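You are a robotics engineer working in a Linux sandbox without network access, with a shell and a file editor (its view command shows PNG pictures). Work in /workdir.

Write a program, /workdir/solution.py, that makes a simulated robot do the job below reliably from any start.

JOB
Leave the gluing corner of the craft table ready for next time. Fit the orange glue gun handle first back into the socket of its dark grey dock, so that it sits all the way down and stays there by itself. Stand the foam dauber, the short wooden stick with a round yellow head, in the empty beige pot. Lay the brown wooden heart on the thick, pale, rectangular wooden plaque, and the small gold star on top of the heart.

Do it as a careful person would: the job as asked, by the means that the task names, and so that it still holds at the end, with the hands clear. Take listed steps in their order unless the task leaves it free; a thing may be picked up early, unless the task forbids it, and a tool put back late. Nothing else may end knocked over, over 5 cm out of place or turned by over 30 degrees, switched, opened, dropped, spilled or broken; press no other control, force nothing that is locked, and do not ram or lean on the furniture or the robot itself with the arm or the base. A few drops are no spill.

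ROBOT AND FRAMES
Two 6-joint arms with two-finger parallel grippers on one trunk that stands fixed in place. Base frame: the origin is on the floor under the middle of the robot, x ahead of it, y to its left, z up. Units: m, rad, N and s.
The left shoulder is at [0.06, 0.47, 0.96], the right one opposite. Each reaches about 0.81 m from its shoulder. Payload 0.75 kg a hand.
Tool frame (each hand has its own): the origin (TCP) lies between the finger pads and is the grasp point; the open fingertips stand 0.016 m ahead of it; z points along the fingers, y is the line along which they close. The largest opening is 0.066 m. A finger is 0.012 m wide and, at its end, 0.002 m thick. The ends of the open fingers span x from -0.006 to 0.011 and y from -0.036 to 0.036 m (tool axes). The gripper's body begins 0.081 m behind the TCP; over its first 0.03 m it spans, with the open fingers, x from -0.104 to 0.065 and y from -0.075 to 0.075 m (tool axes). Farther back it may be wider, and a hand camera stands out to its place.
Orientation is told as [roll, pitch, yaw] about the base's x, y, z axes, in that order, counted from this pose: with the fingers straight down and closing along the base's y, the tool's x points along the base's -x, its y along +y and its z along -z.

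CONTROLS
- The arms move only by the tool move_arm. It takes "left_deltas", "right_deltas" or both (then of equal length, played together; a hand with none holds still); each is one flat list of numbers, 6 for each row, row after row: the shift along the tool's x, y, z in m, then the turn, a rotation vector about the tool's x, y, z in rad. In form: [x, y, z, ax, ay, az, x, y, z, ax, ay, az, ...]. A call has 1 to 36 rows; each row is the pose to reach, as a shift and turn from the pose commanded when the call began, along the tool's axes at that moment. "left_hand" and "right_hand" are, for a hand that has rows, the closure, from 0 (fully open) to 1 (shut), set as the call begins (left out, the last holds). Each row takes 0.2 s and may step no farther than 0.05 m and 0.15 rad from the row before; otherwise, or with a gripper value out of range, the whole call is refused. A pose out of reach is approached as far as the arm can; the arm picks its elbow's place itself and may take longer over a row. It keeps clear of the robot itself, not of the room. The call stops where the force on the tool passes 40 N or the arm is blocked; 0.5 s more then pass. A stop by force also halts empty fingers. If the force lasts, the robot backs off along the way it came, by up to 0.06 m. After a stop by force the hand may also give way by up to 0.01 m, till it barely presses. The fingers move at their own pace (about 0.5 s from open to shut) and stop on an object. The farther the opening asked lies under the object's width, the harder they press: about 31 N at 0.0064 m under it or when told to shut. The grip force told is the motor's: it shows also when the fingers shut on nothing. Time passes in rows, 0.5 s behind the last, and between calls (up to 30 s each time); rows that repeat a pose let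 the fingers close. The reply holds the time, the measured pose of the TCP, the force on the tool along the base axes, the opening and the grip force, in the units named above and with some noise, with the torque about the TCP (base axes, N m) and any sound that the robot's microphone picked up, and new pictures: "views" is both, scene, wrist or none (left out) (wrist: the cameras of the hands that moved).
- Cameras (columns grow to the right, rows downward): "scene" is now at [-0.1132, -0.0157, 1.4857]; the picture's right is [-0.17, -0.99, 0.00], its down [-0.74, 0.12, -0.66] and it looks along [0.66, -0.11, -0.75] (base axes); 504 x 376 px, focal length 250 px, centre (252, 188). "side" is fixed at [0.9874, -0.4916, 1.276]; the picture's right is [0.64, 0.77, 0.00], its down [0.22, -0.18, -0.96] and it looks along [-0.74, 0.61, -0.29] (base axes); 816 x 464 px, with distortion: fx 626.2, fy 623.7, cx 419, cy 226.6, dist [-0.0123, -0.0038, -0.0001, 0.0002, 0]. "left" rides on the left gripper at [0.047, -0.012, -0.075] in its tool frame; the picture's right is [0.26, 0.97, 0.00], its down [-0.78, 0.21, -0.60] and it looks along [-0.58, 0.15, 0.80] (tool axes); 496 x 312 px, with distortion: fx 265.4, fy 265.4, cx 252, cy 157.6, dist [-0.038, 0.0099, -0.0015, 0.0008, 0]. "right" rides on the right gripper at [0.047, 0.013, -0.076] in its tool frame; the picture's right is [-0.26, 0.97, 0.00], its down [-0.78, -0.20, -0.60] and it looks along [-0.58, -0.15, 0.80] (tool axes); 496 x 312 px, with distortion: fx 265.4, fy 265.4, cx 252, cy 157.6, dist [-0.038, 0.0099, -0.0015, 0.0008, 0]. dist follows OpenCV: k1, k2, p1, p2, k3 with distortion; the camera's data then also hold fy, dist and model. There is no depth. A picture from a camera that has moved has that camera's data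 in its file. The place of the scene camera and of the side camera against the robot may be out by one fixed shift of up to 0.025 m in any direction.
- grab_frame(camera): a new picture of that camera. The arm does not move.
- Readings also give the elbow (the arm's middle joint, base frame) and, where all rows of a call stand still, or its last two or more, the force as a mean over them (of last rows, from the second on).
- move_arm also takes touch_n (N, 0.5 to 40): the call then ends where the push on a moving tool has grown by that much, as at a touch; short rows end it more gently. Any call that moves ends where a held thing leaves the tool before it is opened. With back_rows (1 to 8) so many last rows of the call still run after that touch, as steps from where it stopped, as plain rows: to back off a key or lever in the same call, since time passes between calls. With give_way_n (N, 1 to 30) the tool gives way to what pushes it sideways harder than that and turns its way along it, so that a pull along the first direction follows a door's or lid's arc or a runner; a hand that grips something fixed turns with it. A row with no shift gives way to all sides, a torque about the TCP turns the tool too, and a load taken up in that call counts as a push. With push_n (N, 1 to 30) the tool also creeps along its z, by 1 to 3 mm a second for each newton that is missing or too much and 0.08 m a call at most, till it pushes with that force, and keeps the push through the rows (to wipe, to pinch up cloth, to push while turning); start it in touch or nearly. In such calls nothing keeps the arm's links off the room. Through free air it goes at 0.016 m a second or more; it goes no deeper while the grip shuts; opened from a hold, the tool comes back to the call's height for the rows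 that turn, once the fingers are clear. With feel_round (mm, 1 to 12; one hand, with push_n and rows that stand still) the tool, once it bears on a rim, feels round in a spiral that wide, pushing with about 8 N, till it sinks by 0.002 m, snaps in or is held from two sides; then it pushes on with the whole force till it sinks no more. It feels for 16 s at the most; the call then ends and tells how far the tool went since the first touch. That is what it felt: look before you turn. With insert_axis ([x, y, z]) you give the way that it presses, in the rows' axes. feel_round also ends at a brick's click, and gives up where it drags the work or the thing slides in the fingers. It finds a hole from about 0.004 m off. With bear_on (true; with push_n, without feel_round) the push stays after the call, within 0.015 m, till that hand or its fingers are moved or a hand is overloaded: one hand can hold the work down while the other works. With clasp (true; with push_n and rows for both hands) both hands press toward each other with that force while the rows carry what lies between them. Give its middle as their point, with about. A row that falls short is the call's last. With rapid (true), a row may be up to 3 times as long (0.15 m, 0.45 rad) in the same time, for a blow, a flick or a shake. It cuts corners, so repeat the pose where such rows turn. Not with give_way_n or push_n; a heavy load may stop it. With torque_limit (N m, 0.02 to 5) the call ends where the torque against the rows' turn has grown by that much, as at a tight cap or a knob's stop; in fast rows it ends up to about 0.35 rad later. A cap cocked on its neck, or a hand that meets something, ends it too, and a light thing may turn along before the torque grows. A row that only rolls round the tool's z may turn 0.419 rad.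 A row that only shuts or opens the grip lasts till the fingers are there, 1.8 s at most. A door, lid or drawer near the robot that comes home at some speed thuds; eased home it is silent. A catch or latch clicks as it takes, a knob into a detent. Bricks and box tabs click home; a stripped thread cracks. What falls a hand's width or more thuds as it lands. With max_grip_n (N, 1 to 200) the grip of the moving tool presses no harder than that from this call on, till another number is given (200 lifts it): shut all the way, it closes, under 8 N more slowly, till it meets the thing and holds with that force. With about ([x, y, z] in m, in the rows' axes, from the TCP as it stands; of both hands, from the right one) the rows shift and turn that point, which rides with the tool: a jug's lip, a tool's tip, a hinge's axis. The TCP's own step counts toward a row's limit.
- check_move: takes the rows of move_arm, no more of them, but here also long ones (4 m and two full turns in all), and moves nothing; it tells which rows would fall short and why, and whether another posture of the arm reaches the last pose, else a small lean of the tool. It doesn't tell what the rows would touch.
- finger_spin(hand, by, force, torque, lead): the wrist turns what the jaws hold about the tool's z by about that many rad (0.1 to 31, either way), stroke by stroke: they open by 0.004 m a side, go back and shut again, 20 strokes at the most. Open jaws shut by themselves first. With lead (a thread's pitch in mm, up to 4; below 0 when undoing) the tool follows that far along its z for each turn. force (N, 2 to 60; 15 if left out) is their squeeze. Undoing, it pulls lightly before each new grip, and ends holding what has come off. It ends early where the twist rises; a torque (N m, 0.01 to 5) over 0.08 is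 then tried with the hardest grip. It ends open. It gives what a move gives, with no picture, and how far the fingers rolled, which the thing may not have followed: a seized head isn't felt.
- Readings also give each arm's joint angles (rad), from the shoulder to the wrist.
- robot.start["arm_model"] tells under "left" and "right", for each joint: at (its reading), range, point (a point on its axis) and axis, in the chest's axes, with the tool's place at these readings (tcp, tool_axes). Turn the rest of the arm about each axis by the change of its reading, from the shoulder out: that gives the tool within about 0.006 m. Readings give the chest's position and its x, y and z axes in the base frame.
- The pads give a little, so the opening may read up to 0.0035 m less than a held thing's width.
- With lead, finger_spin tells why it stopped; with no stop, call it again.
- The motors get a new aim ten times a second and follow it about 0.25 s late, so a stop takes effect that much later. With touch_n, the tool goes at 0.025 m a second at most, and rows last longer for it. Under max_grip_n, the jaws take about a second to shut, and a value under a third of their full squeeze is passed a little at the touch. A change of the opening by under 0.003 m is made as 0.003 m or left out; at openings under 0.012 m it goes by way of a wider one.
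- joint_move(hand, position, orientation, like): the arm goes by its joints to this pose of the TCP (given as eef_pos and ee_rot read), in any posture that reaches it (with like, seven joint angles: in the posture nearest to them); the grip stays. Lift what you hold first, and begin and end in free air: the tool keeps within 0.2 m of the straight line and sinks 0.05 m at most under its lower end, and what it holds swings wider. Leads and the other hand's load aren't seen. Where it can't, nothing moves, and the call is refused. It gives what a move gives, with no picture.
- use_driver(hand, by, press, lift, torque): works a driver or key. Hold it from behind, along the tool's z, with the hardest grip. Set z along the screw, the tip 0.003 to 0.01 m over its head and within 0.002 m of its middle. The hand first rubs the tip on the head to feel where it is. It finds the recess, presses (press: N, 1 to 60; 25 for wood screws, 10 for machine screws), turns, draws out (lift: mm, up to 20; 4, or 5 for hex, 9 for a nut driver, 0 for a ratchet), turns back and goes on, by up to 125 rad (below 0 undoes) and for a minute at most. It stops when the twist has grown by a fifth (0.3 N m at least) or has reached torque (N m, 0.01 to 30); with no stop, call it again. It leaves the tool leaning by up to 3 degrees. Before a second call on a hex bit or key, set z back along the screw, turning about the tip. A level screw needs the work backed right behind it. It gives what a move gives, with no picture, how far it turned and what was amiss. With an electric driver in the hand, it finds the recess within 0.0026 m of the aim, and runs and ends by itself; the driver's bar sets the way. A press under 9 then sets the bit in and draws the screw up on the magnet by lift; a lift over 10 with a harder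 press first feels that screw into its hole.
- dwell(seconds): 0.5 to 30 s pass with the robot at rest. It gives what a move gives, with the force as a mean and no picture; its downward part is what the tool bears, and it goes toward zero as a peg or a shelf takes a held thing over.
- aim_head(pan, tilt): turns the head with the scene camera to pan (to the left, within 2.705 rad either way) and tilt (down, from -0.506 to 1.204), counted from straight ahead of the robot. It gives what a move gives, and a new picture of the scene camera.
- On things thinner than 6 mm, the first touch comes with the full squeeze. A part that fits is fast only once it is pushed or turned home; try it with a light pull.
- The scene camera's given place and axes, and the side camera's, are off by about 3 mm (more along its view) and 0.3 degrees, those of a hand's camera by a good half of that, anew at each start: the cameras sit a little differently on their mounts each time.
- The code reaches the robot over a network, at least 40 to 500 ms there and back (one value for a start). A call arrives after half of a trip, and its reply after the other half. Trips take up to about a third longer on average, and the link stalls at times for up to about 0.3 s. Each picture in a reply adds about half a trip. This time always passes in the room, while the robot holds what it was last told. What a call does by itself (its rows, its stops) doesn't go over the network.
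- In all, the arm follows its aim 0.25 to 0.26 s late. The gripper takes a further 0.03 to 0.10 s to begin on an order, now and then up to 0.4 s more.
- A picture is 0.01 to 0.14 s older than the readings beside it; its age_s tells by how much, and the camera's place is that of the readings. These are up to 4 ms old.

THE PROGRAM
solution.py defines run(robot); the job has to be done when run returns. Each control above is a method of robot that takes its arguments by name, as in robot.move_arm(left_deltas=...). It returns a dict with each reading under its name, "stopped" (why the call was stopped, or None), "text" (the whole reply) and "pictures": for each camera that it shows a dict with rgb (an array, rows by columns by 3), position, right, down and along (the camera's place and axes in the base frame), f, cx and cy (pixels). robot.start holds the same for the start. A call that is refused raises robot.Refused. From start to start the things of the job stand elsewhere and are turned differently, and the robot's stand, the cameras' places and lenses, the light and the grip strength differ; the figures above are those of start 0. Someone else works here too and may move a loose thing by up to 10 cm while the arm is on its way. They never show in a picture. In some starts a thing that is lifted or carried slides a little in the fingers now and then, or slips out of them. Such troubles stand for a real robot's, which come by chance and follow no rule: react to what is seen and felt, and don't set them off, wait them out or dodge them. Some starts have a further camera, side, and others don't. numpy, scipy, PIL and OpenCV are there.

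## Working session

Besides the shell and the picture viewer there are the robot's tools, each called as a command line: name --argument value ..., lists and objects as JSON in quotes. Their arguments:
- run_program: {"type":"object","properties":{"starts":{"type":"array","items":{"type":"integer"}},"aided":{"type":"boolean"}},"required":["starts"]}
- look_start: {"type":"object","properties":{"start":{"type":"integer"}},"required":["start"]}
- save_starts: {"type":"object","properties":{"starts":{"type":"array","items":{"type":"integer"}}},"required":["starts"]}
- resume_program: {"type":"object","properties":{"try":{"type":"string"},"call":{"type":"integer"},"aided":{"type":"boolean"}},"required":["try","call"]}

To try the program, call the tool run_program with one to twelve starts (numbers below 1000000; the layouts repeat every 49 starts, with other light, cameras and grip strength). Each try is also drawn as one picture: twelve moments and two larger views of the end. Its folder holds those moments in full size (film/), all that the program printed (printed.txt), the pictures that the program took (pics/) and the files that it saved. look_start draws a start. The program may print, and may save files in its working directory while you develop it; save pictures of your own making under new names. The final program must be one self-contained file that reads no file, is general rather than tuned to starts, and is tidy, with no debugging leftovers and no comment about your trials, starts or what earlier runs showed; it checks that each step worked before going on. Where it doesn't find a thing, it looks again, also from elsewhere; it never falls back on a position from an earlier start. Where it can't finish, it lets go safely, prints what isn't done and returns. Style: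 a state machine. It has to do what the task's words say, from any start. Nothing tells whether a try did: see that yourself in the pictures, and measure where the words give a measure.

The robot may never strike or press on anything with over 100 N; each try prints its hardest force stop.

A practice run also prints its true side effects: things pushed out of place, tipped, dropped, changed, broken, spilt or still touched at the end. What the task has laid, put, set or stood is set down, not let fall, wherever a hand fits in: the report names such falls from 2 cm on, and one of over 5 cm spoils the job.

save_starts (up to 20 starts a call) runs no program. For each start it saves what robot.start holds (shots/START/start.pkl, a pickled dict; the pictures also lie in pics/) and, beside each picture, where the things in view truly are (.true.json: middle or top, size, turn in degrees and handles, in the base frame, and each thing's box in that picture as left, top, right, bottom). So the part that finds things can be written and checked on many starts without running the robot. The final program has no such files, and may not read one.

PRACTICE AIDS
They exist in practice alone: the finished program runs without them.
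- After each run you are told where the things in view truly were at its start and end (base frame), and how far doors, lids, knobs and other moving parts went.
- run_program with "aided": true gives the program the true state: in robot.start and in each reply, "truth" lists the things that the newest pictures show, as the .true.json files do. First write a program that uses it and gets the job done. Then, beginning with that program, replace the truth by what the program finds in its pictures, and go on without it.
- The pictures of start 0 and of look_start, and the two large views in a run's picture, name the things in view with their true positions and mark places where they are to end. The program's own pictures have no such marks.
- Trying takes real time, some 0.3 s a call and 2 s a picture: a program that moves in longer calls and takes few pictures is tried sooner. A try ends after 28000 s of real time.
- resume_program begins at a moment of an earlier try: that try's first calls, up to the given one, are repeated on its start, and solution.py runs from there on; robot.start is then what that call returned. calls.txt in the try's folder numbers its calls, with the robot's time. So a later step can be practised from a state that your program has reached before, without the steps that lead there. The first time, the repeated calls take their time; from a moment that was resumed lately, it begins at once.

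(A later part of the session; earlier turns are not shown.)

run_program --starts '[190,191,192,193,194,195,196,197,198,199,200,201]'

```text
start 190: the program ran to its end; ended at 685 s after 281 calls; force stops 0; side effects: none; picture: runs/036_start190/film.png
truly, at the start (base frame, m): glue gun middle [0.57, -0.054, 0.928], turned 180.0 degrees; glue dock top [0.62, 0.1, 0.876], turned -90.0 degrees; foam dauber middle [0.441, 0.012, 0.91], turned 118.0 degrees; stir stick pot middle [0.333, 0.11, 0.9], turned -23.0 degrees; wooden heart middle [0.338, 0.013, 0.865], turned 14.0 degrees; pine plaque middle [0.384, -0.149, 0.867], turned 89.0 degrees; star charm middle [0.515, -0.086, 0.862], turned 2.0 degrees; gold foil seal middle [0.36, 0.27, 0.874], turned 180.0 degrees; gold foil seal middle [0.42, 0.27, 0.874], turned 180.0 degrees; foil seal rack middle [0.42, 0.27, 0.867], turned 180.0 degrees; gold foil seal middle [0.48, 0.27, 0.874], turned 180.0 degrees; glue gun dock power switch middle [0.56, 0.141, 0.879], slid to 0.0 (shut 0.0, open 0.012); glue gun trigger middle [0.57, -0.028, 0.938], turned to -0.0 degrees (shut 0.0, open 15.0); glue gun dock middle [0.58, 0.1, 0.881], turned -90.0 degrees; seal embosser lever middle [0.39, 0.515, 0.993], turned to -0.0 degrees (shut 0.0, open 55.0); seal embosser middle [0.39, 0.47, 0.888], turned 0.0 degrees
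truly, at the end (base frame, m): glue gun middle [0.614, 0.1, 0.944], turned -90.0 degrees; glue dock top [0.62, 0.1, 0.876], turned -90.0 degrees; foam dauber middle [0.333, 0.112, 0.914], turned 124.0 degrees; stir stick pot middle [0.333, 0.11, 0.9], turned -23.0 degrees; wooden heart middle [0.384, -0.149, 0.879], turned -1.0 degrees; pine plaque middle [0.384, -0.149, 0.867], turned 89.0 degrees; star charm middle [0.385, -0.145, 0.886], turned 16.0 degrees; seal embosser lever middle [0.39, 0.515, 0.993], turned to -0.0 degrees (shut 0.0, open 55.0); seal embosser middle [0.39, 0.47, 0.888], turned 0.0 degrees; gold foil seal middle [0.36, 0.27, 0.874], turned 180.0 degrees; gold foil seal middle [0.42, 0.27, 0.874], turned 180.0 degrees; foil seal rack middle [0.42, 0.27, 0.867], turned 180.0 degrees; gold foil seal middle [0.48, 0.27, 0.874], turned 180.0 degrees
truly, parts that move: glue gun dock power switch slides from 0 (shut) to 12 (open) mm: 0 at the start, 0 to 0 on the way, 0 at the end; glue gun trigger turns from 0 (shut) to 15 (open) degrees: -0 at the start, -0 to -0 on the way, -0 at the end; seal embosser lever turns from 0 (shut) to 55 (open) degrees: -0 at the start, -0 to -0 on the way, -0 at the end; roller embosser crank turns from 0 (shut) to 360 (open) degrees: 0 at the start, 0 to 0 on the way, 0 at the end
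grip: the left arm was stopped: stopped in row 11 (left hand): the held thing left the tool; the commanded pose is now the measured one
grip: the left arm was stopped: stopped in row 9 (left hand): the held thing left the tool; the commanded pose is now the measured one
lower: the right arm was stopped: stopped in row 6 (right hand): the held thing left the tool; the commanded pose is now the measured one
The gluing corner is ready.

start 191: the program ran to its end; ended at 387 s after 172 calls; force stops 0; side effects: none; picture: runs/036_start191/film.png
truly, at the start (base frame, m): glue gun middle [0.57, -0.104, 0.928], turned 180.0 degrees; glue dock top [0.62, 0.05, 0.876], turned -90.0 degrees; foam dauber middle [0.377, 0.059, 0.91], turned 156.0 degrees; stir stick pot middle [0.411, 0.141, 0.9], turned 149.0 degrees; wooden heart middle [0.479, -0.096, 0.865], turned 165.0 degrees; pine plaque middle [0.353, -0.175, 0.867], turned 52.0 degrees; star charm middle [0.493, -0.194, 0.862], turned 18.0 degrees; gold foil seal middle [0.36, 0.22, 0.874], turned 180.0 degrees; gold foil seal middle [0.42, 0.22, 0.874], turned 180.0 degrees; foil seal rack middle [0.42, 0.22, 0.867], turned 180.0 degrees; gold foil seal middle [0.48, 0.22, 0.874], turned 180.0 degrees; glue gun trigger middle [0.57, -0.078, 0.938], turned to -0.0 degrees (shut 0.0, open 15.0); glue gun dock power switch middle [0.56, 0.091, 0.879], slid to 0.0 (shut 0.0, open 0.012); glue gun dock middle [0.58, 0.05, 0.881], turned -90.0 degrees; seal embosser lever middle [0.39, 0.465, 0.993], turned to -0.0 degrees (shut 0.0, open 55.0); seal embosser middle [0.39, 0.42, 0.888], turned 0.0 degrees
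truly, at the end (base frame, m): glue gun middle [0.614, 0.051, 0.944], turned -89.0 degrees; glue dock top [0.62, 0.05, 0.876], turned -90.0 degrees; foam dauber middle [0.412, 0.141, 0.914], turned 160.0 degrees; stir stick pot middle [0.411, 0.141, 0.9], turned 149.0 degrees; wooden heart middle [0.364, -0.165, 0.879], turned 173.0 degrees; pine plaque middle [0.353, -0.175, 0.867], turned 53.0 degrees; star charm middle [0.364, -0.165, 0.886], turned 42.0 degrees; seal embosser lever middle [0.39, 0.465, 0.993], turned to -0.0 degrees (shut 0.0, open 55.0); seal embosser middle [0.39, 0.42, 0.888], turned 0.0 degrees; gold foil seal middle [0.36, 0.22, 0.874], turned 180.0 degrees; gold foil seal middle [0.42, 0.22, 0.874], turned 180.0 degrees; foil seal rack middle [0.42, 0.22, 0.867], turned 180.0 degrees
truly, parts that move: glue gun trigger turns from 0 (shut) to 15 (open) degrees: -0 at the start, -0 to -0 on the way, -0 at the end; glue gun dock power switch slides from 0 (shut) to 12 (open) mm: 0 at the start, 0 to 0 on the way, 0 at the end; seal embosser lever turns from 0 (shut) to 55 (open) degrees: -0 at the start, -0 to -0 on the way, -0 at the end; roller embosser crank turns from 0 (shut) to 360 (open) degrees: 0 at the start, 0 to 0 on the way, 0 at the end
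The gluing corner is ready.

start 192: the program ran to its end; ended at 615 s after 233 calls; force stops 0; side effects: none; picture: runs/036_start192/film.png
truly, at the start (base frame, m): glue gun middle [0.57, -0.053, 0.928], turned -180.0 degrees; glue dock top [0.62, 0.1, 0.876], turned -90.0 degrees; foam dauber middle [0.347, 0.134, 0.91], turned 155.0 degrees; stir stick pot middle [0.421, 0.161, 0.9], turned 172.0 degrees; wooden heart middle [0.399, 0.012, 0.865], turned 85.0 degrees; pine plaque middle [0.378, -0.111, 0.867], turned 104.0 degrees; star charm middle [0.478, -0.137, 0.862], turned -55.0 degrees; gold foil seal middle [0.36, 0.27, 0.874], turned -180.0 degrees; gold foil seal middle [0.42, 0.27, 0.874], turned -180.0 degrees; foil seal rack middle [0.42, 0.27, 0.867], turned -180.0 degrees; gold foil seal middle [0.48, 0.27, 0.874], turned -180.0 degrees; glue gun trigger middle [0.57, -0.027, 0.938], turned to -0.0 degrees (shut 0.0, open 15.0); glue gun dock power switch middle [0.56, 0.141, 0.879], slid to 0.0 (shut 0.0, open 0.012); glue gun dock middle [0.58, 0.1, 0.881], turned -90.0 degrees; seal embosser lever middle [0.39, 0.515, 0.993], turned to -0.0 degrees (shut 0.0, open 55.0)
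truly, at the end (base frame, m): glue gun middle [0.614, 0.099, 0.944], turned -90.0 degrees; glue dock top [0.62, 0.1, 0.876], turned -90.0 degrees; foam dauber middle [0.414, 0.184, 0.914], turned 164.0 degrees; stir stick pot middle [0.413, 0.183, 0.9], turned 164.0 degrees; wooden heart middle [0.38, -0.114, 0.879], turned 73.0 degrees; pine plaque middle [0.379, -0.111, 0.867], turned 104.0 degrees; star charm middle [0.382, -0.114, 0.886], turned -49.0 degrees; seal embosser lever middle [0.39, 0.515, 0.993], turned to -0.0 degrees (shut 0.0, open 55.0); seal embosser middle [0.39, 0.47, 0.888], turned 0.0 degrees; gold foil seal middle [0.36, 0.27, 0.874], turned -180.0 degrees; gold foil seal middle [0.42, 0.27, 0.874], turned -180.0 degrees; foil seal rack middle [0.42, 0.27, 0.867], turned -180.0 degrees; gold foil seal middle [0.48, 0.27, 0.874], turned -180.0 degrees
truly, parts that move: glue gun trigger turns from 0 (shut) to 15 (open) degrees: -0 at the start, -0 to -0 on the way, -0 at the end; glue gun dock power switch slides from 0 (shut) to 12 (open) mm: 0 at the start, 0 to 0 on the way, 0 at the end; seal embosser lever turns from 0 (shut) to 55 (open) degrees: -0 at the start, -0 to -0 on the way, -0 at the end; roller embosser crank turns from 0 (shut) to 360 (open) degrees: 0 at the start, 0 to 0 on the way, 0 at the end
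carry: the left arm was stopped: stopped in row 6 (left hand): the held thing left the tool; the commanded pose is now the measured one
The gluing corner is ready.

start 193: the program ran to its end; ended at 399 s after 176 calls; force stops 0; side effects: none; picture: runs/036_start193/film.png
truly, at the start (base frame, m): glue gun middle [0.62, -0.004, 0.928], turned 180.0 degrees; glue dock top [0.67, 0.15, 0.876], turned -90.0 degrees; foam dauber middle [0.418, 0.162, 0.91], turned -142.0 degrees; stir stick pot middle [0.465, 0.234, 0.9], turned 168.0 degrees; wooden heart middle [0.401, 0.034, 0.865], turned -97.0 degrees; pine plaque middle [0.424, -0.106, 0.867], turned 102.0 degrees; star charm middle [0.525, -0.095, 0.862], turned -178.0 degrees; gold foil seal middle [0.41, 0.32, 0.874], turned 180.0 degrees; gold foil seal middle [0.47, 0.32, 0.874], turned 180.0 degrees; foil seal rack middle [0.47, 0.32, 0.867], turned 180.0 degrees; glue gun trigger middle [0.62, 0.022, 0.938], turned to -0.0 degrees (shut 0.0, open 15.0); gold foil seal middle [0.53, 0.32, 0.874], turned 180.0 degrees; glue gun dock power switch middle [0.61, 0.191, 0.879], slid to 0.0 (shut 0.0, open 0.012)
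truly, at the end (base frame, m): glue gun middle [0.666, 0.152, 0.944], turned -90.0 degrees; glue dock top [0.67, 0.15, 0.876], turned -90.0 degrees; foam dauber middle [0.466, 0.235, 0.914], turned -129.0 degrees; stir stick pot middle [0.465, 0.234, 0.9], turned 168.0 degrees; wooden heart middle [0.426, -0.109, 0.879], turned -97.0 degrees; pine plaque middle [0.424, -0.106, 0.867], turned 102.0 degrees; star charm middle [0.429, -0.109, 0.886], turned -172.0 degrees; seal embosser lever middle [0.44, 0.565, 0.993], turned to -0.0 degrees (shut 0.0, open 55.0); seal embosser middle [0.44, 0.52, 0.888], turned 0.0 degrees; gold foil seal middle [0.41, 0.32, 0.874], turned 180.0 degrees; gold foil seal middle [0.47, 0.32, 0.874], turned 180.0 degrees; foil seal rack middle [0.47, 0.32, 0.867], turned 180.0 degrees; gold foil seal middle [0.53, 0.32, 0.874], turned 180.0 degrees
truly, parts that move: glue gun trigger turns from 0 (shut) to 15 (open) degrees: -0 at the start, -0 to -0 on the way, -0 at the end; glue gun dock power switch slides from 0 (shut) to 12 (open) mm: 0 at the start, 0 to 0 on the way, 0 at the end; seal embosser lever turns from 0 (shut) to 55 (open) degrees: -0 at the start, -0 to -0 on the way, -0 at the end; roller embosser crank turns from 0 (shut) to 360 (open) degrees: 0 at the start, 0 to 0 on the way, 0 at the end
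The gluing corner is ready.

start 194: the program ran to its end; ended at 371 s after 170 calls; force stops 0; side effects: none; picture: runs/036_start194/film.png
truly, at the start (base frame, m): glue gun middle [0.57, -0.104, 0.928], turned 180.0 degrees; glue dock top [0.62, 0.05, 0.876], turned -90.0 degrees; foam dauber middle [0.341, 0.052, 0.91], turned -67.0 degrees; stir stick pot middle [0.431, 0.121, 0.9], turned -5.0 degrees; wooden heart middle [0.393, -0.039, 0.865], turned -22.0 degrees; pine plaque middle [0.406, -0.19, 0.867], turned 96.0 degrees; star charm middle [0.51, -0.134, 0.862], turned 68.0 degrees; gold foil seal middle [0.36, 0.22, 0.874], turned 180.0 degrees; gold foil seal middle [0.42, 0.22, 0.874], turned 180.0 degrees; foil seal rack middle [0.42, 0.22, 0.867], turned 180.0 degrees; gold foil seal middle [0.48, 0.22, 0.874], turned 180.0 degrees; glue gun dock power switch middle [0.56, 0.091, 0.879], slid to 0.0 (shut 0.0, open 0.012); glue gun trigger middle [0.57, -0.078, 0.938], turned to -0.0 degrees (shut 0.0, open 15.0); glue gun dock middle [0.58, 0.05, 0.881], turned -90.0 degrees; seal embosser lever middle [0.39, 0.465, 0.993], turned to -0.0 degrees (shut 0.0, open 55.0); seal embosser middle [0.39, 0.42, 0.888], turned 0.0 degrees
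truly, at the end (base frame, m): glue gun middle [0.616, 0.05, 0.944], turned -90.0 degrees; glue dock top [0.62, 0.05, 0.876], turned -90.0 degrees; foam dauber middle [0.429, 0.118, 0.914], turned -36.0 degrees; stir stick pot middle [0.431, 0.121, 0.9], turned -5.0 degrees; wooden heart middle [0.409, -0.192, 0.879], turned -33.0 degrees; pine plaque middle [0.406, -0.19, 0.867], turned 96.0 degrees; star charm middle [0.41, -0.188, 0.886], turned 70.0 degrees; seal embosser lever middle [0.39, 0.465, 0.993], turned to -0.0 degrees (shut 0.0, open 55.0); seal embosser middle [0.39, 0.42, 0.888], turned 0.0 degrees; gold foil seal middle [0.36, 0.22, 0.874], turned 180.0 degrees; gold foil seal middle [0.42, 0.22, 0.874], turned 180.0 degrees; foil seal rack middle [0.42, 0.22, 0.867], turned 180.0 degrees; gold foil seal middle [0.48, 0.22, 0.874], turned 180.0 degrees
truly, parts that move: glue gun dock power switch slides from 0 (shut) to 12 (open) mm: 0 at the start, 0 to 0 on the way, 0 at the end; glue gun trigger turns from 0 (shut) to 15 (open) degrees: -0 at the start, -0 to -0 on the way, -0 at the end; seal embosser lever turns from 0 (shut) to 55 (open) degrees: -0 at the start, -0 to -0 on the way, -0 at the end
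The gluing corner is ready.

start 195: the program ran to its end; ended at 373 s after 164 calls; force stops 0; side effects: none; picture: runs/036_start195/film.png
truly, at the start (base frame, m): glue gun middle [0.57, 0.047, 0.928], turned -180.0 degrees; glue dock top [0.62, 0.2, 0.876], turned -90.0 degrees; foam dauber middle [0.444, 0.278, 0.91], turned 9.0 degrees; stir stick pot middle [0.365, 0.257, 0.9], turned -10.0 degrees; wooden heart middle [0.359, 0.101, 0.865], turned -95.0 degrees; pine plaque middle [0.412, -0.05, 0.867], turned 3.0 degrees; star charm middle [0.512, 0.031, 0.862], turned 111.0 degrees; gold foil seal middle [0.36, 0.37, 0.874], turned -180.0 degrees; gold foil seal middle [0.42, 0.37, 0.874], turned -180.0 degrees; foil seal rack middle [0.42, 0.37, 0.867], turned -180.0 degrees; gold foil seal middle [0.48, 0.37, 0.874], turned -180.0 degrees; glue gun trigger middle [0.57, 0.073, 0.938], turned to -0.0 degrees (shut 0.0, open 15.0); glue gun dock power switch middle [0.56, 0.241, 0.879], slid to 0.0 (shut 0.0, open 0.012); glue gun dock middle [0.58, 0.2, 0.881], turned -90.0 degrees; seal embosser lever middle [0.39, 0.615, 0.993], turned to -0.0 degrees (shut 0.0, open 55.0)
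truly, at the end (base frame, m): glue gun middle [0.614, 0.202, 0.944], turned -90.0 degrees; glue dock top [0.62, 0.2, 0.876], turned -90.0 degrees; foam dauber middle [0.366, 0.257, 0.914], turned 10.0 degrees; stir stick pot middle [0.365, 0.257, 0.9], turned -10.0 degrees; wooden heart middle [0.409, -0.052, 0.879], turned -106.0 degrees; pine plaque middle [0.411, -0.05, 0.867], turned 3.0 degrees; star charm middle [0.413, -0.051, 0.886], turned 107.0 degrees; seal embosser lever middle [0.39, 0.615, 0.993], turned to -0.0 degrees (shut 0.0, open 55.0); gold foil seal middle [0.36, 0.37, 0.874], turned -180.0 degrees; seal embosser middle [0.39, 0.57, 0.888], turned 0.0 degrees; gold foil seal middle [0.42, 0.37, 0.874], turned -180.0 degrees; foil seal rack middle [0.42, 0.37, 0.867], turned -180.0 degrees; gold foil seal middle [0.48, 0.37, 0.874], turned -180.0 degrees
truly, parts that move: glue gun trigger turns from 0 (shut) to 15 (open) degrees: -0 at the start, -0 to -0 on the way, -0 at the end; glue gun dock power switch slides from 0 (shut) to 12 (open) mm: 0 at the start, 0 to 0 on the way, 0 at the end; seal embosser lever turns from 0 (shut) to 55 (open) degrees: -0 at the start, -0 to -0 on the way, -0 at the end; roller embosser crank turns from 0 (shut) to 360 (open) degrees: 0 at the start, 0 to 0 on the way, 0 at the end
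lower: the left arm would be overstretched
The gluing corner is ready.

start 196: the program ran to its end; ended at 424 s after 173 calls; force stops 0; side effects: none; picture: runs/036_start196/film.png
truly, at the start (base frame, m): glue gun middle [0.57, -0.104, 0.928], turned 180.0 degrees; glue dock top [0.62, 0.05, 0.876], turned -90.0 degrees; foam dauber middle [0.33, 0.082, 0.91], turned 23.0 degrees; stir stick pot middle [0.412, 0.111, 0.9], turned 36.0 degrees; wooden heart middle [0.395, -0.045, 0.865], turned 73.0 degrees; pine plaque middle [0.413, -0.203, 0.867], turned 166.0 degrees; star charm middle [0.478, -0.115, 0.862], turned -43.0 degrees; gold foil seal middle [0.36, 0.22, 0.874], turned 180.0 degrees; gold foil seal middle [0.42, 0.22, 0.874], turned 180.0 degrees; foil seal rack middle [0.42, 0.22, 0.867], turned 180.0 degrees; gold foil seal middle [0.48, 0.22, 0.874], turned 180.0 degrees; glue gun dock power switch middle [0.56, 0.091, 0.879], slid to 0.0 (shut 0.0, open 0.012); glue gun trigger middle [0.57, -0.078, 0.938], turned to -0.0 degrees (shut 0.0, open 15.0); glue gun dock middle [0.58, 0.05, 0.881], turned -90.0 degrees; seal embosser lever middle [0.39, 0.465, 0.993], turned to -0.0 degrees (shut 0.0, open 55.0); seal embosser middle [0.39, 0.42, 0.888], turned 0.0 degrees
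truly, at the end (base frame, m): glue gun middle [0.614, 0.05, 0.944], turned -90.0 degrees; glue dock top [0.62, 0.05, 0.876], turned -90.0 degrees; foam dauber middle [0.412, 0.111, 0.914], turned 42.0 degrees; stir stick pot middle [0.412, 0.111, 0.9], turned 36.0 degrees; wooden heart middle [0.415, -0.204, 0.879], turned 56.0 degrees; pine plaque middle [0.413, -0.203, 0.867], turned 166.0 degrees; star charm middle [0.415, -0.2, 0.886], turned -36.0 degrees; seal embosser lever middle [0.39, 0.465, 0.993], turned to -0.0 degrees (shut 0.0, open 55.0); seal embosser middle [0.39, 0.42, 0.888], turned 0.0 degrees; gold foil seal middle [0.36, 0.22, 0.874], turned 180.0 degrees; gold foil seal middle [0.42, 0.22, 0.874], turned 180.0 degrees; foil seal rack middle [0.42, 0.22, 0.867], turned 180.0 degrees; gold foil seal middle [0.48, 0.22, 0.874], turned 180.0 degrees
truly, parts that move: glue gun dock power switch slides from 0 (shut) to 12 (open) mm: 0 at the start, 0 to 0 on the way, 0 at the end; glue gun trigger turns from 0 (shut) to 15 (open) degrees: -0 at the start, -0 to -0 on the way, -0 at the end; seal embosser lever turns from 0 (shut) to 55 (open) degrees: -0 at the start, -0 to -0 on the way, -0 at the end; roller embosser crank turns from 0 (shut) to 360 (open) degrees: 0 at the start, 0 to 0 on the way, 0 at the end
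The gluing corner is ready.

start 197: the program ran to its end; ended at 450 s after 182 calls; force stops 0; side effects: none; picture: runs/036_start197/film.png
truly, at the start (base frame, m): glue gun middle [0.57, -0.053, 0.928], turned -180.0 degrees; glue dock top [0.62, 0.1, 0.876], turned -90.0 degrees; foam dauber middle [0.418, 0.08, 0.91], turned 73.0 degrees; stir stick pot middle [0.43, 0.19, 0.9], turned 114.0 degrees; wooden heart middle [0.357, -0.005, 0.865], turned 161.0 degrees; pine plaque middle [0.373, -0.137, 0.867], turned 178.0 degrees; star charm middle [0.626, -0.121, 0.862], turned -43.0 degrees; gold foil seal middle [0.36, 0.27, 0.874], turned -180.0 degrees; gold foil seal middle [0.42, 0.27, 0.874], turned -180.0 degrees; foil seal rack middle [0.42, 0.27, 0.867], turned -180.0 degrees; gold foil seal middle [0.48, 0.27, 0.874], turned -180.0 degrees; glue gun trigger middle [0.57, -0.027, 0.938], turned to -0.0 degrees (shut 0.0, open 15.0); glue gun dock power switch middle [0.56, 0.141, 0.879], slid to 0.0 (shut 0.0, open 0.012); glue gun dock middle [0.58, 0.1, 0.881], turned -90.0 degrees; seal embosser lever middle [0.39, 0.515, 0.993], turned to -0.0 degrees (shut 0.0, open 55.0)
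truly, at the end (base frame, m): glue gun middle [0.615, 0.1, 0.944], turned -90.0 degrees; glue dock top [0.62, 0.1, 0.876], turned -90.0 degrees; foam dauber middle [0.431, 0.19, 0.914], turned 78.0 degrees; stir stick pot middle [0.43, 0.19, 0.9], turned 114.0 degrees; wooden heart middle [0.373, -0.136, 0.879], turned 148.0 degrees; pine plaque middle [0.373, -0.137, 0.867], turned 178.0 degrees; star charm middle [0.374, -0.137, 0.886], turned -5.0 degrees; seal embosser lever middle [0.39, 0.515, 0.993], turned to -0.0 degrees (shut 0.0, open 55.0); seal embosser middle [0.39, 0.47, 0.888], turned 0.0 degrees; gold foil seal middle [0.36, 0.27, 0.874], turned -180.0 degrees; gold foil seal middle [0.42, 0.27, 0.874], turned -180.0 degrees; foil seal rack middle [0.42, 0.27, 0.867], turned -180.0 degrees; gold foil seal middle [0.48, 0.27, 0.874], turned -180.0 degrees
truly, parts that move: glue gun trigger turns from 0 (shut) to 15 (open) degrees: -0 at the start, -0 to -0 on the way, -0 at the end; glue gun dock power switch slides from 0 (shut) to 12 (open) mm: 0 at the start, 0 to 0 on the way, 0 at the end; seal embosser lever turns from 0 (shut) to 55 (open) degrees: -0 at the start, -0 to -0 on the way, -0 at the end; roller embosser crank turns from 0 (shut) to 360 (open) degrees: 0 at the start, 0 to 0 on the way, 0 at the end
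The gluing corner is ready.

start 198: the program ran to its end; ended at 376 s after 171 calls; force stops 0; side effects: none; picture: runs/036_start198/film.png
truly, at the start (base frame, m): glue gun middle [0.57, -0.054, 0.928], turned 180.0 degrees; glue dock top [0.62, 0.1, 0.876], turned -90.0 degrees; foam dauber middle [0.32, 0.143, 0.91], turned -100.0 degrees; stir stick pot middle [0.389, 0.129, 0.9], turned -88.0 degrees; wooden heart middle [0.398, 0.021, 0.865], turned 50.0 degrees; pine plaque middle [0.452, -0.122, 0.867], turned 174.0 degrees; star charm middle [0.513, -0.026, 0.862], turned -19.0 degrees; gold foil seal middle [0.36, 0.27, 0.874], turned 180.0 degrees; gold foil seal middle [0.42, 0.27, 0.874], turned 180.0 degrees; foil seal rack middle [0.42, 0.27, 0.867], turned 180.0 degrees; gold foil seal middle [0.48, 0.27, 0.874], turned 180.0 degrees; glue gun dock power switch middle [0.56, 0.141, 0.879], slid to 0.0 (shut 0.0, open 0.012); glue gun trigger middle [0.57, -0.028, 0.938], turned to -0.0 degrees (shut 0.0, open 15.0); seal embosser lever middle [0.39, 0.515, 0.993], turned to -0.0 degrees (shut 0.0, open 55.0); glue gun dock middle [0.58, 0.1, 0.881], turned -90.0 degrees; seal embosser middle [0.39, 0.47, 0.888], turned 0.0 degrees
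truly, at the end (base frame, m): glue gun middle [0.614, 0.101, 0.944], turned -90.0 degrees; glue dock top [0.62, 0.1, 0.876], turned -90.0 degrees; foam dauber middle [0.392, 0.131, 0.914], turned -92.0 degrees; stir stick pot middle [0.389, 0.129, 0.9], turned -88.0 degrees; wooden heart middle [0.451, -0.122, 0.879], turned 34.0 degrees; pine plaque middle [0.452, -0.122, 0.867], turned 174.0 degrees; star charm middle [0.452, -0.121, 0.886], turned -37.0 degrees; seal embosser lever middle [0.39, 0.515, 0.993], turned to -0.0 degrees (shut 0.0, open 55.0); seal embosser middle [0.39, 0.47, 0.888], turned 0.0 degrees; gold foil seal middle [0.36, 0.27, 0.874], turned 180.0 degrees; gold foil seal middle [0.42, 0.27, 0.874], turned 180.0 degrees; foil seal rack middle [0.42, 0.27, 0.867], turned 180.0 degrees; gold foil seal middle [0.48, 0.27, 0.874], turned 180.0 degrees
truly, parts that move: glue gun dock power switch slides from 0 (shut) to 12 (open) mm: 0 at the start, 0 to 0 on the way, 0 at the end; glue gun trigger turns from 0 (shut) to 15 (open) degrees: -0 at the start, -0 to -0 on the way, -0 at the end; seal embosser lever turns from 0 (shut) to 55 (open) degrees: -0 at the start, -0 to -0 on the way, -0 at the end; roller embosser crank turns from 0 (shut) to 360 (open) degrees: 0 at the start, 0 to 0 on the way, 0 at the end
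The gluing corner is ready.

start 199: the program ran to its end; ended at 308 s after 142 calls; force stops 0; side effects: none; picture: runs/036_start199/film.png
truly, at the start (base frame, m): glue gun middle [0.507, -0.229, 0.928], turned 135.0 degrees; glue dock top [0.651, -0.156, 0.876], turned -135.0 degrees; foam dauber middle [0.52, -0.027, 0.91], turned -110.0 degrees; stir stick pot middle [0.503, 0.076, 0.9], turned -76.0 degrees; wooden heart middle [0.399, -0.049, 0.865], turned -9.0 degrees; pine plaque middle [0.304, -0.16, 0.867], turned -118.0 degrees; star charm middle [0.427, -0.234, 0.862], turned -36.0 degrees; glue gun trigger middle [0.525, -0.21, 0.938], turned to -0.0 degrees (shut 0.0, open 15.0); glue gun dock middle [0.622, -0.127, 0.881], turned -135.0 degrees; seal embosser lever middle [0.782, 0.301, 0.993], turned to -0.0 degrees (shut 0.0, open 55.0); glue gun dock power switch middle [0.637, -0.084, 0.879], slid to 0.0 (shut 0.0, open 0.012); gold foil seal middle [0.587, 0.148, 0.874], turned 135.0 degrees; glue gun dock cord middle [0.719, -0.312, 0.918]
truly, at the end (base frame, m): glue gun middle [0.645, -0.149, 0.944], turned -135.0 degrees; glue dock top [0.651, -0.156, 0.876], turned -135.0 degrees; foam dauber middle [0.504, 0.074, 0.914], turned -98.0 degrees; stir stick pot middle [0.503, 0.076, 0.9], turned -76.0 degrees; wooden heart middle [0.308, -0.156, 0.879], turned -9.0 degrees; pine plaque middle [0.306, -0.158, 0.867], turned -118.0 degrees; star charm middle [0.31, -0.155, 0.886], turned -2.0 degrees
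truly, parts that move: glue gun trigger turns from 0 (shut) to 15 (open) degrees: -0 at the start, -0 to -0 on the way, -0 at the end; seal embosser lever turns from 0 (shut) to 55 (open) degrees: -0 at the start, -0 to -0 on the way, -0 at the end; glue gun dock power switch slides from 0 (shut) to 12 (open) mm: 0 at the start, 0 to 0 on the way, 0 at the end; roller embosser crank turns from 0 (shut) to 360 (open) degrees: 0 at the start, 0 to 0 on the way, 0 at the end
The gluing corner is ready.

start 200: the program ran to its end; ended at 506 s after 185 calls; force stops 0; side effects: none; picture: runs/036_start200/film.png
truly, at the start (base frame, m): glue gun middle [0.57, -0.003, 0.928], turned -180.0 degrees; glue dock top [0.62, 0.15, 0.876], turned -90.0 degrees; foam dauber middle [0.438, 0.142, 0.91], turned -55.0 degrees; stir stick pot middle [0.329, 0.206, 0.9], turned -109.0 degrees; wooden heart middle [0.359, 0.053, 0.865], turned -123.0 degrees; pine plaque middle [0.369, -0.091, 0.867], turned -52.0 degrees; star charm middle [0.505, 0.018, 0.862], turned 149.0 degrees; gold foil seal middle [0.36, 0.32, 0.874], turned -180.0 degrees; gold foil seal middle [0.42, 0.32, 0.874], turned -180.0 degrees; foil seal rack middle [0.42, 0.32, 0.867], turned -180.0 degrees; glue gun trigger middle [0.57, 0.023, 0.938], turned to -0.0 degrees (shut 0.0, open 15.0); gold foil seal middle [0.48, 0.32, 0.874], turned -180.0 degrees; glue gun dock power switch middle [0.56, 0.191, 0.879], slid to 0.0 (shut 0.0, open 0.012); glue gun dock middle [0.58, 0.15, 0.881], turned -90.0 degrees
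truly, at the end (base frame, m): glue gun middle [0.614, 0.152, 0.944], turned -90.0 degrees; glue dock top [0.62, 0.15, 0.876], turned -90.0 degrees; foam dauber middle [0.33, 0.206, 0.914], turned -46.0 degrees; stir stick pot middle [0.329, 0.206, 0.9], turned -109.0 degrees; wooden heart middle [0.367, -0.092, 0.879], turned -92.0 degrees; pine plaque middle [0.368, -0.091, 0.867], turned -52.0 degrees; star charm middle [0.368, -0.092, 0.886], turned 143.0 degrees; seal embosser lever middle [0.39, 0.565, 0.993], turned to -0.0 degrees (shut 0.0, open 55.0); seal embosser middle [0.39, 0.52, 0.888], turned 0.0 degrees; gold foil seal middle [0.36, 0.32, 0.874], turned -180.0 degrees; gold foil seal middle [0.42, 0.32, 0.874], turned -180.0 degrees; foil seal rack middle [0.42, 0.32, 0.867], turned -180.0 degrees; gold foil seal middle [0.48, 0.32, 0.874], turned -180.0 degrees
truly, parts that move: glue gun trigger turns from 0 (shut) to 15 (open) degrees: -0 at the start, -0 to -0 on the way, -0 at the end; glue gun dock power switch slides from 0 (shut) to 12 (open) mm: 0 at the start, 0 to 0 on the way, 0 at the end; seal embosser lever turns from 0 (shut) to 55 (open) degrees: -0 at the start, -0 to -0 on the way, -0 at the end
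lower: the gun has caught on the rim
grip: the left arm was stopped: stopped in row 10 (left hand): the held thing left the tool; the commanded pose is now the measured one
The gluing corner is ready.

start 201: the program ran to its end; ended at 393 s after 171 calls; force stops 0; side effects: none; picture: runs/036_start201/film.png
truly, at the start (base frame, m): glue gun middle [0.57, -0.053, 0.928], turned -180.0 degrees; glue dock top [0.62, 0.1, 0.876], turned -90.0 degrees; foam dauber middle [0.42, 0.099, 0.91], turned -10.0 degrees; stir stick pot middle [0.338, 0.164, 0.9], turned -68.0 degrees; wooden heart middle [0.405, -0.01, 0.865], turned 84.0 degrees; pine plaque middle [0.423, -0.132, 0.867], turned -21.0 degrees; star charm middle [0.509, -0.11, 0.862], turned 162.0 degrees; gold foil seal middle [0.36, 0.27, 0.874], turned -180.0 degrees; gold foil seal middle [0.42, 0.27, 0.874], turned -180.0 degrees; foil seal rack middle [0.42, 0.27, 0.867], turned -180.0 degrees; gold foil seal middle [0.48, 0.27, 0.874], turned -180.0 degrees; glue gun dock power switch middle [0.56, 0.141, 0.879], slid to 0.0 (shut 0.0, open 0.012); glue gun trigger middle [0.57, -0.027, 0.938], turned to -0.0 degrees (shut 0.0, open 15.0); glue gun dock middle [0.58, 0.1, 0.881], turned -90.0 degrees; seal embosser lever middle [0.39, 0.515, 0.993], turned to -0.0 degrees (shut 0.0, open 55.0)
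truly, at the end (base frame, m): glue gun middle [0.616, 0.1, 0.944], turned -90.0 degrees; glue dock top [0.62, 0.1, 0.876], turned -90.0 degrees; foam dauber middle [0.339, 0.164, 0.914], turned -8.0 degrees; stir stick pot middle [0.338, 0.164, 0.9], turned -68.0 degrees; wooden heart middle [0.425, -0.132, 0.879], turned 59.0 degrees; pine plaque middle [0.423, -0.132, 0.867], turned -21.0 degrees; star charm middle [0.423, -0.13, 0.886], turned 153.0 degrees; seal embosser lever middle [0.39, 0.515, 0.993], turned to -0.0 degrees (shut 0.0, open 55.0); seal embosser middle [0.39, 0.47, 0.888], turned 0.0 degrees; gold foil seal middle [0.36, 0.27, 0.874], turned -180.0 degrees; gold foil seal middle [0.42, 0.27, 0.874], turned -180.0 degrees; foil seal rack middle [0.42, 0.27, 0.867], turned -180.0 degrees; gold foil seal middle [0.48, 0.27, 0.874], turned -180.0 degrees
truly, parts that move: glue gun dock power switch slides from 0 (shut) to 12 (open) mm: 0 at the start, 0 to 0 on the way, 0 at the end; glue gun trigger turns from 0 (shut) to 15 (open) degrees: -0 at the start, -0 to -0 on the way, -0 at the end; seal embosser lever turns from 0 (shut) to 55 (open) degrees: -0 at the start, -0 to -0 on the way, -0 at the end; roller embosser crank turns from 0 (shut) to 360 (open) degrees: 0 at the start, 0 to 0 on the way, 0 at the end
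The gluing corner is ready.
```

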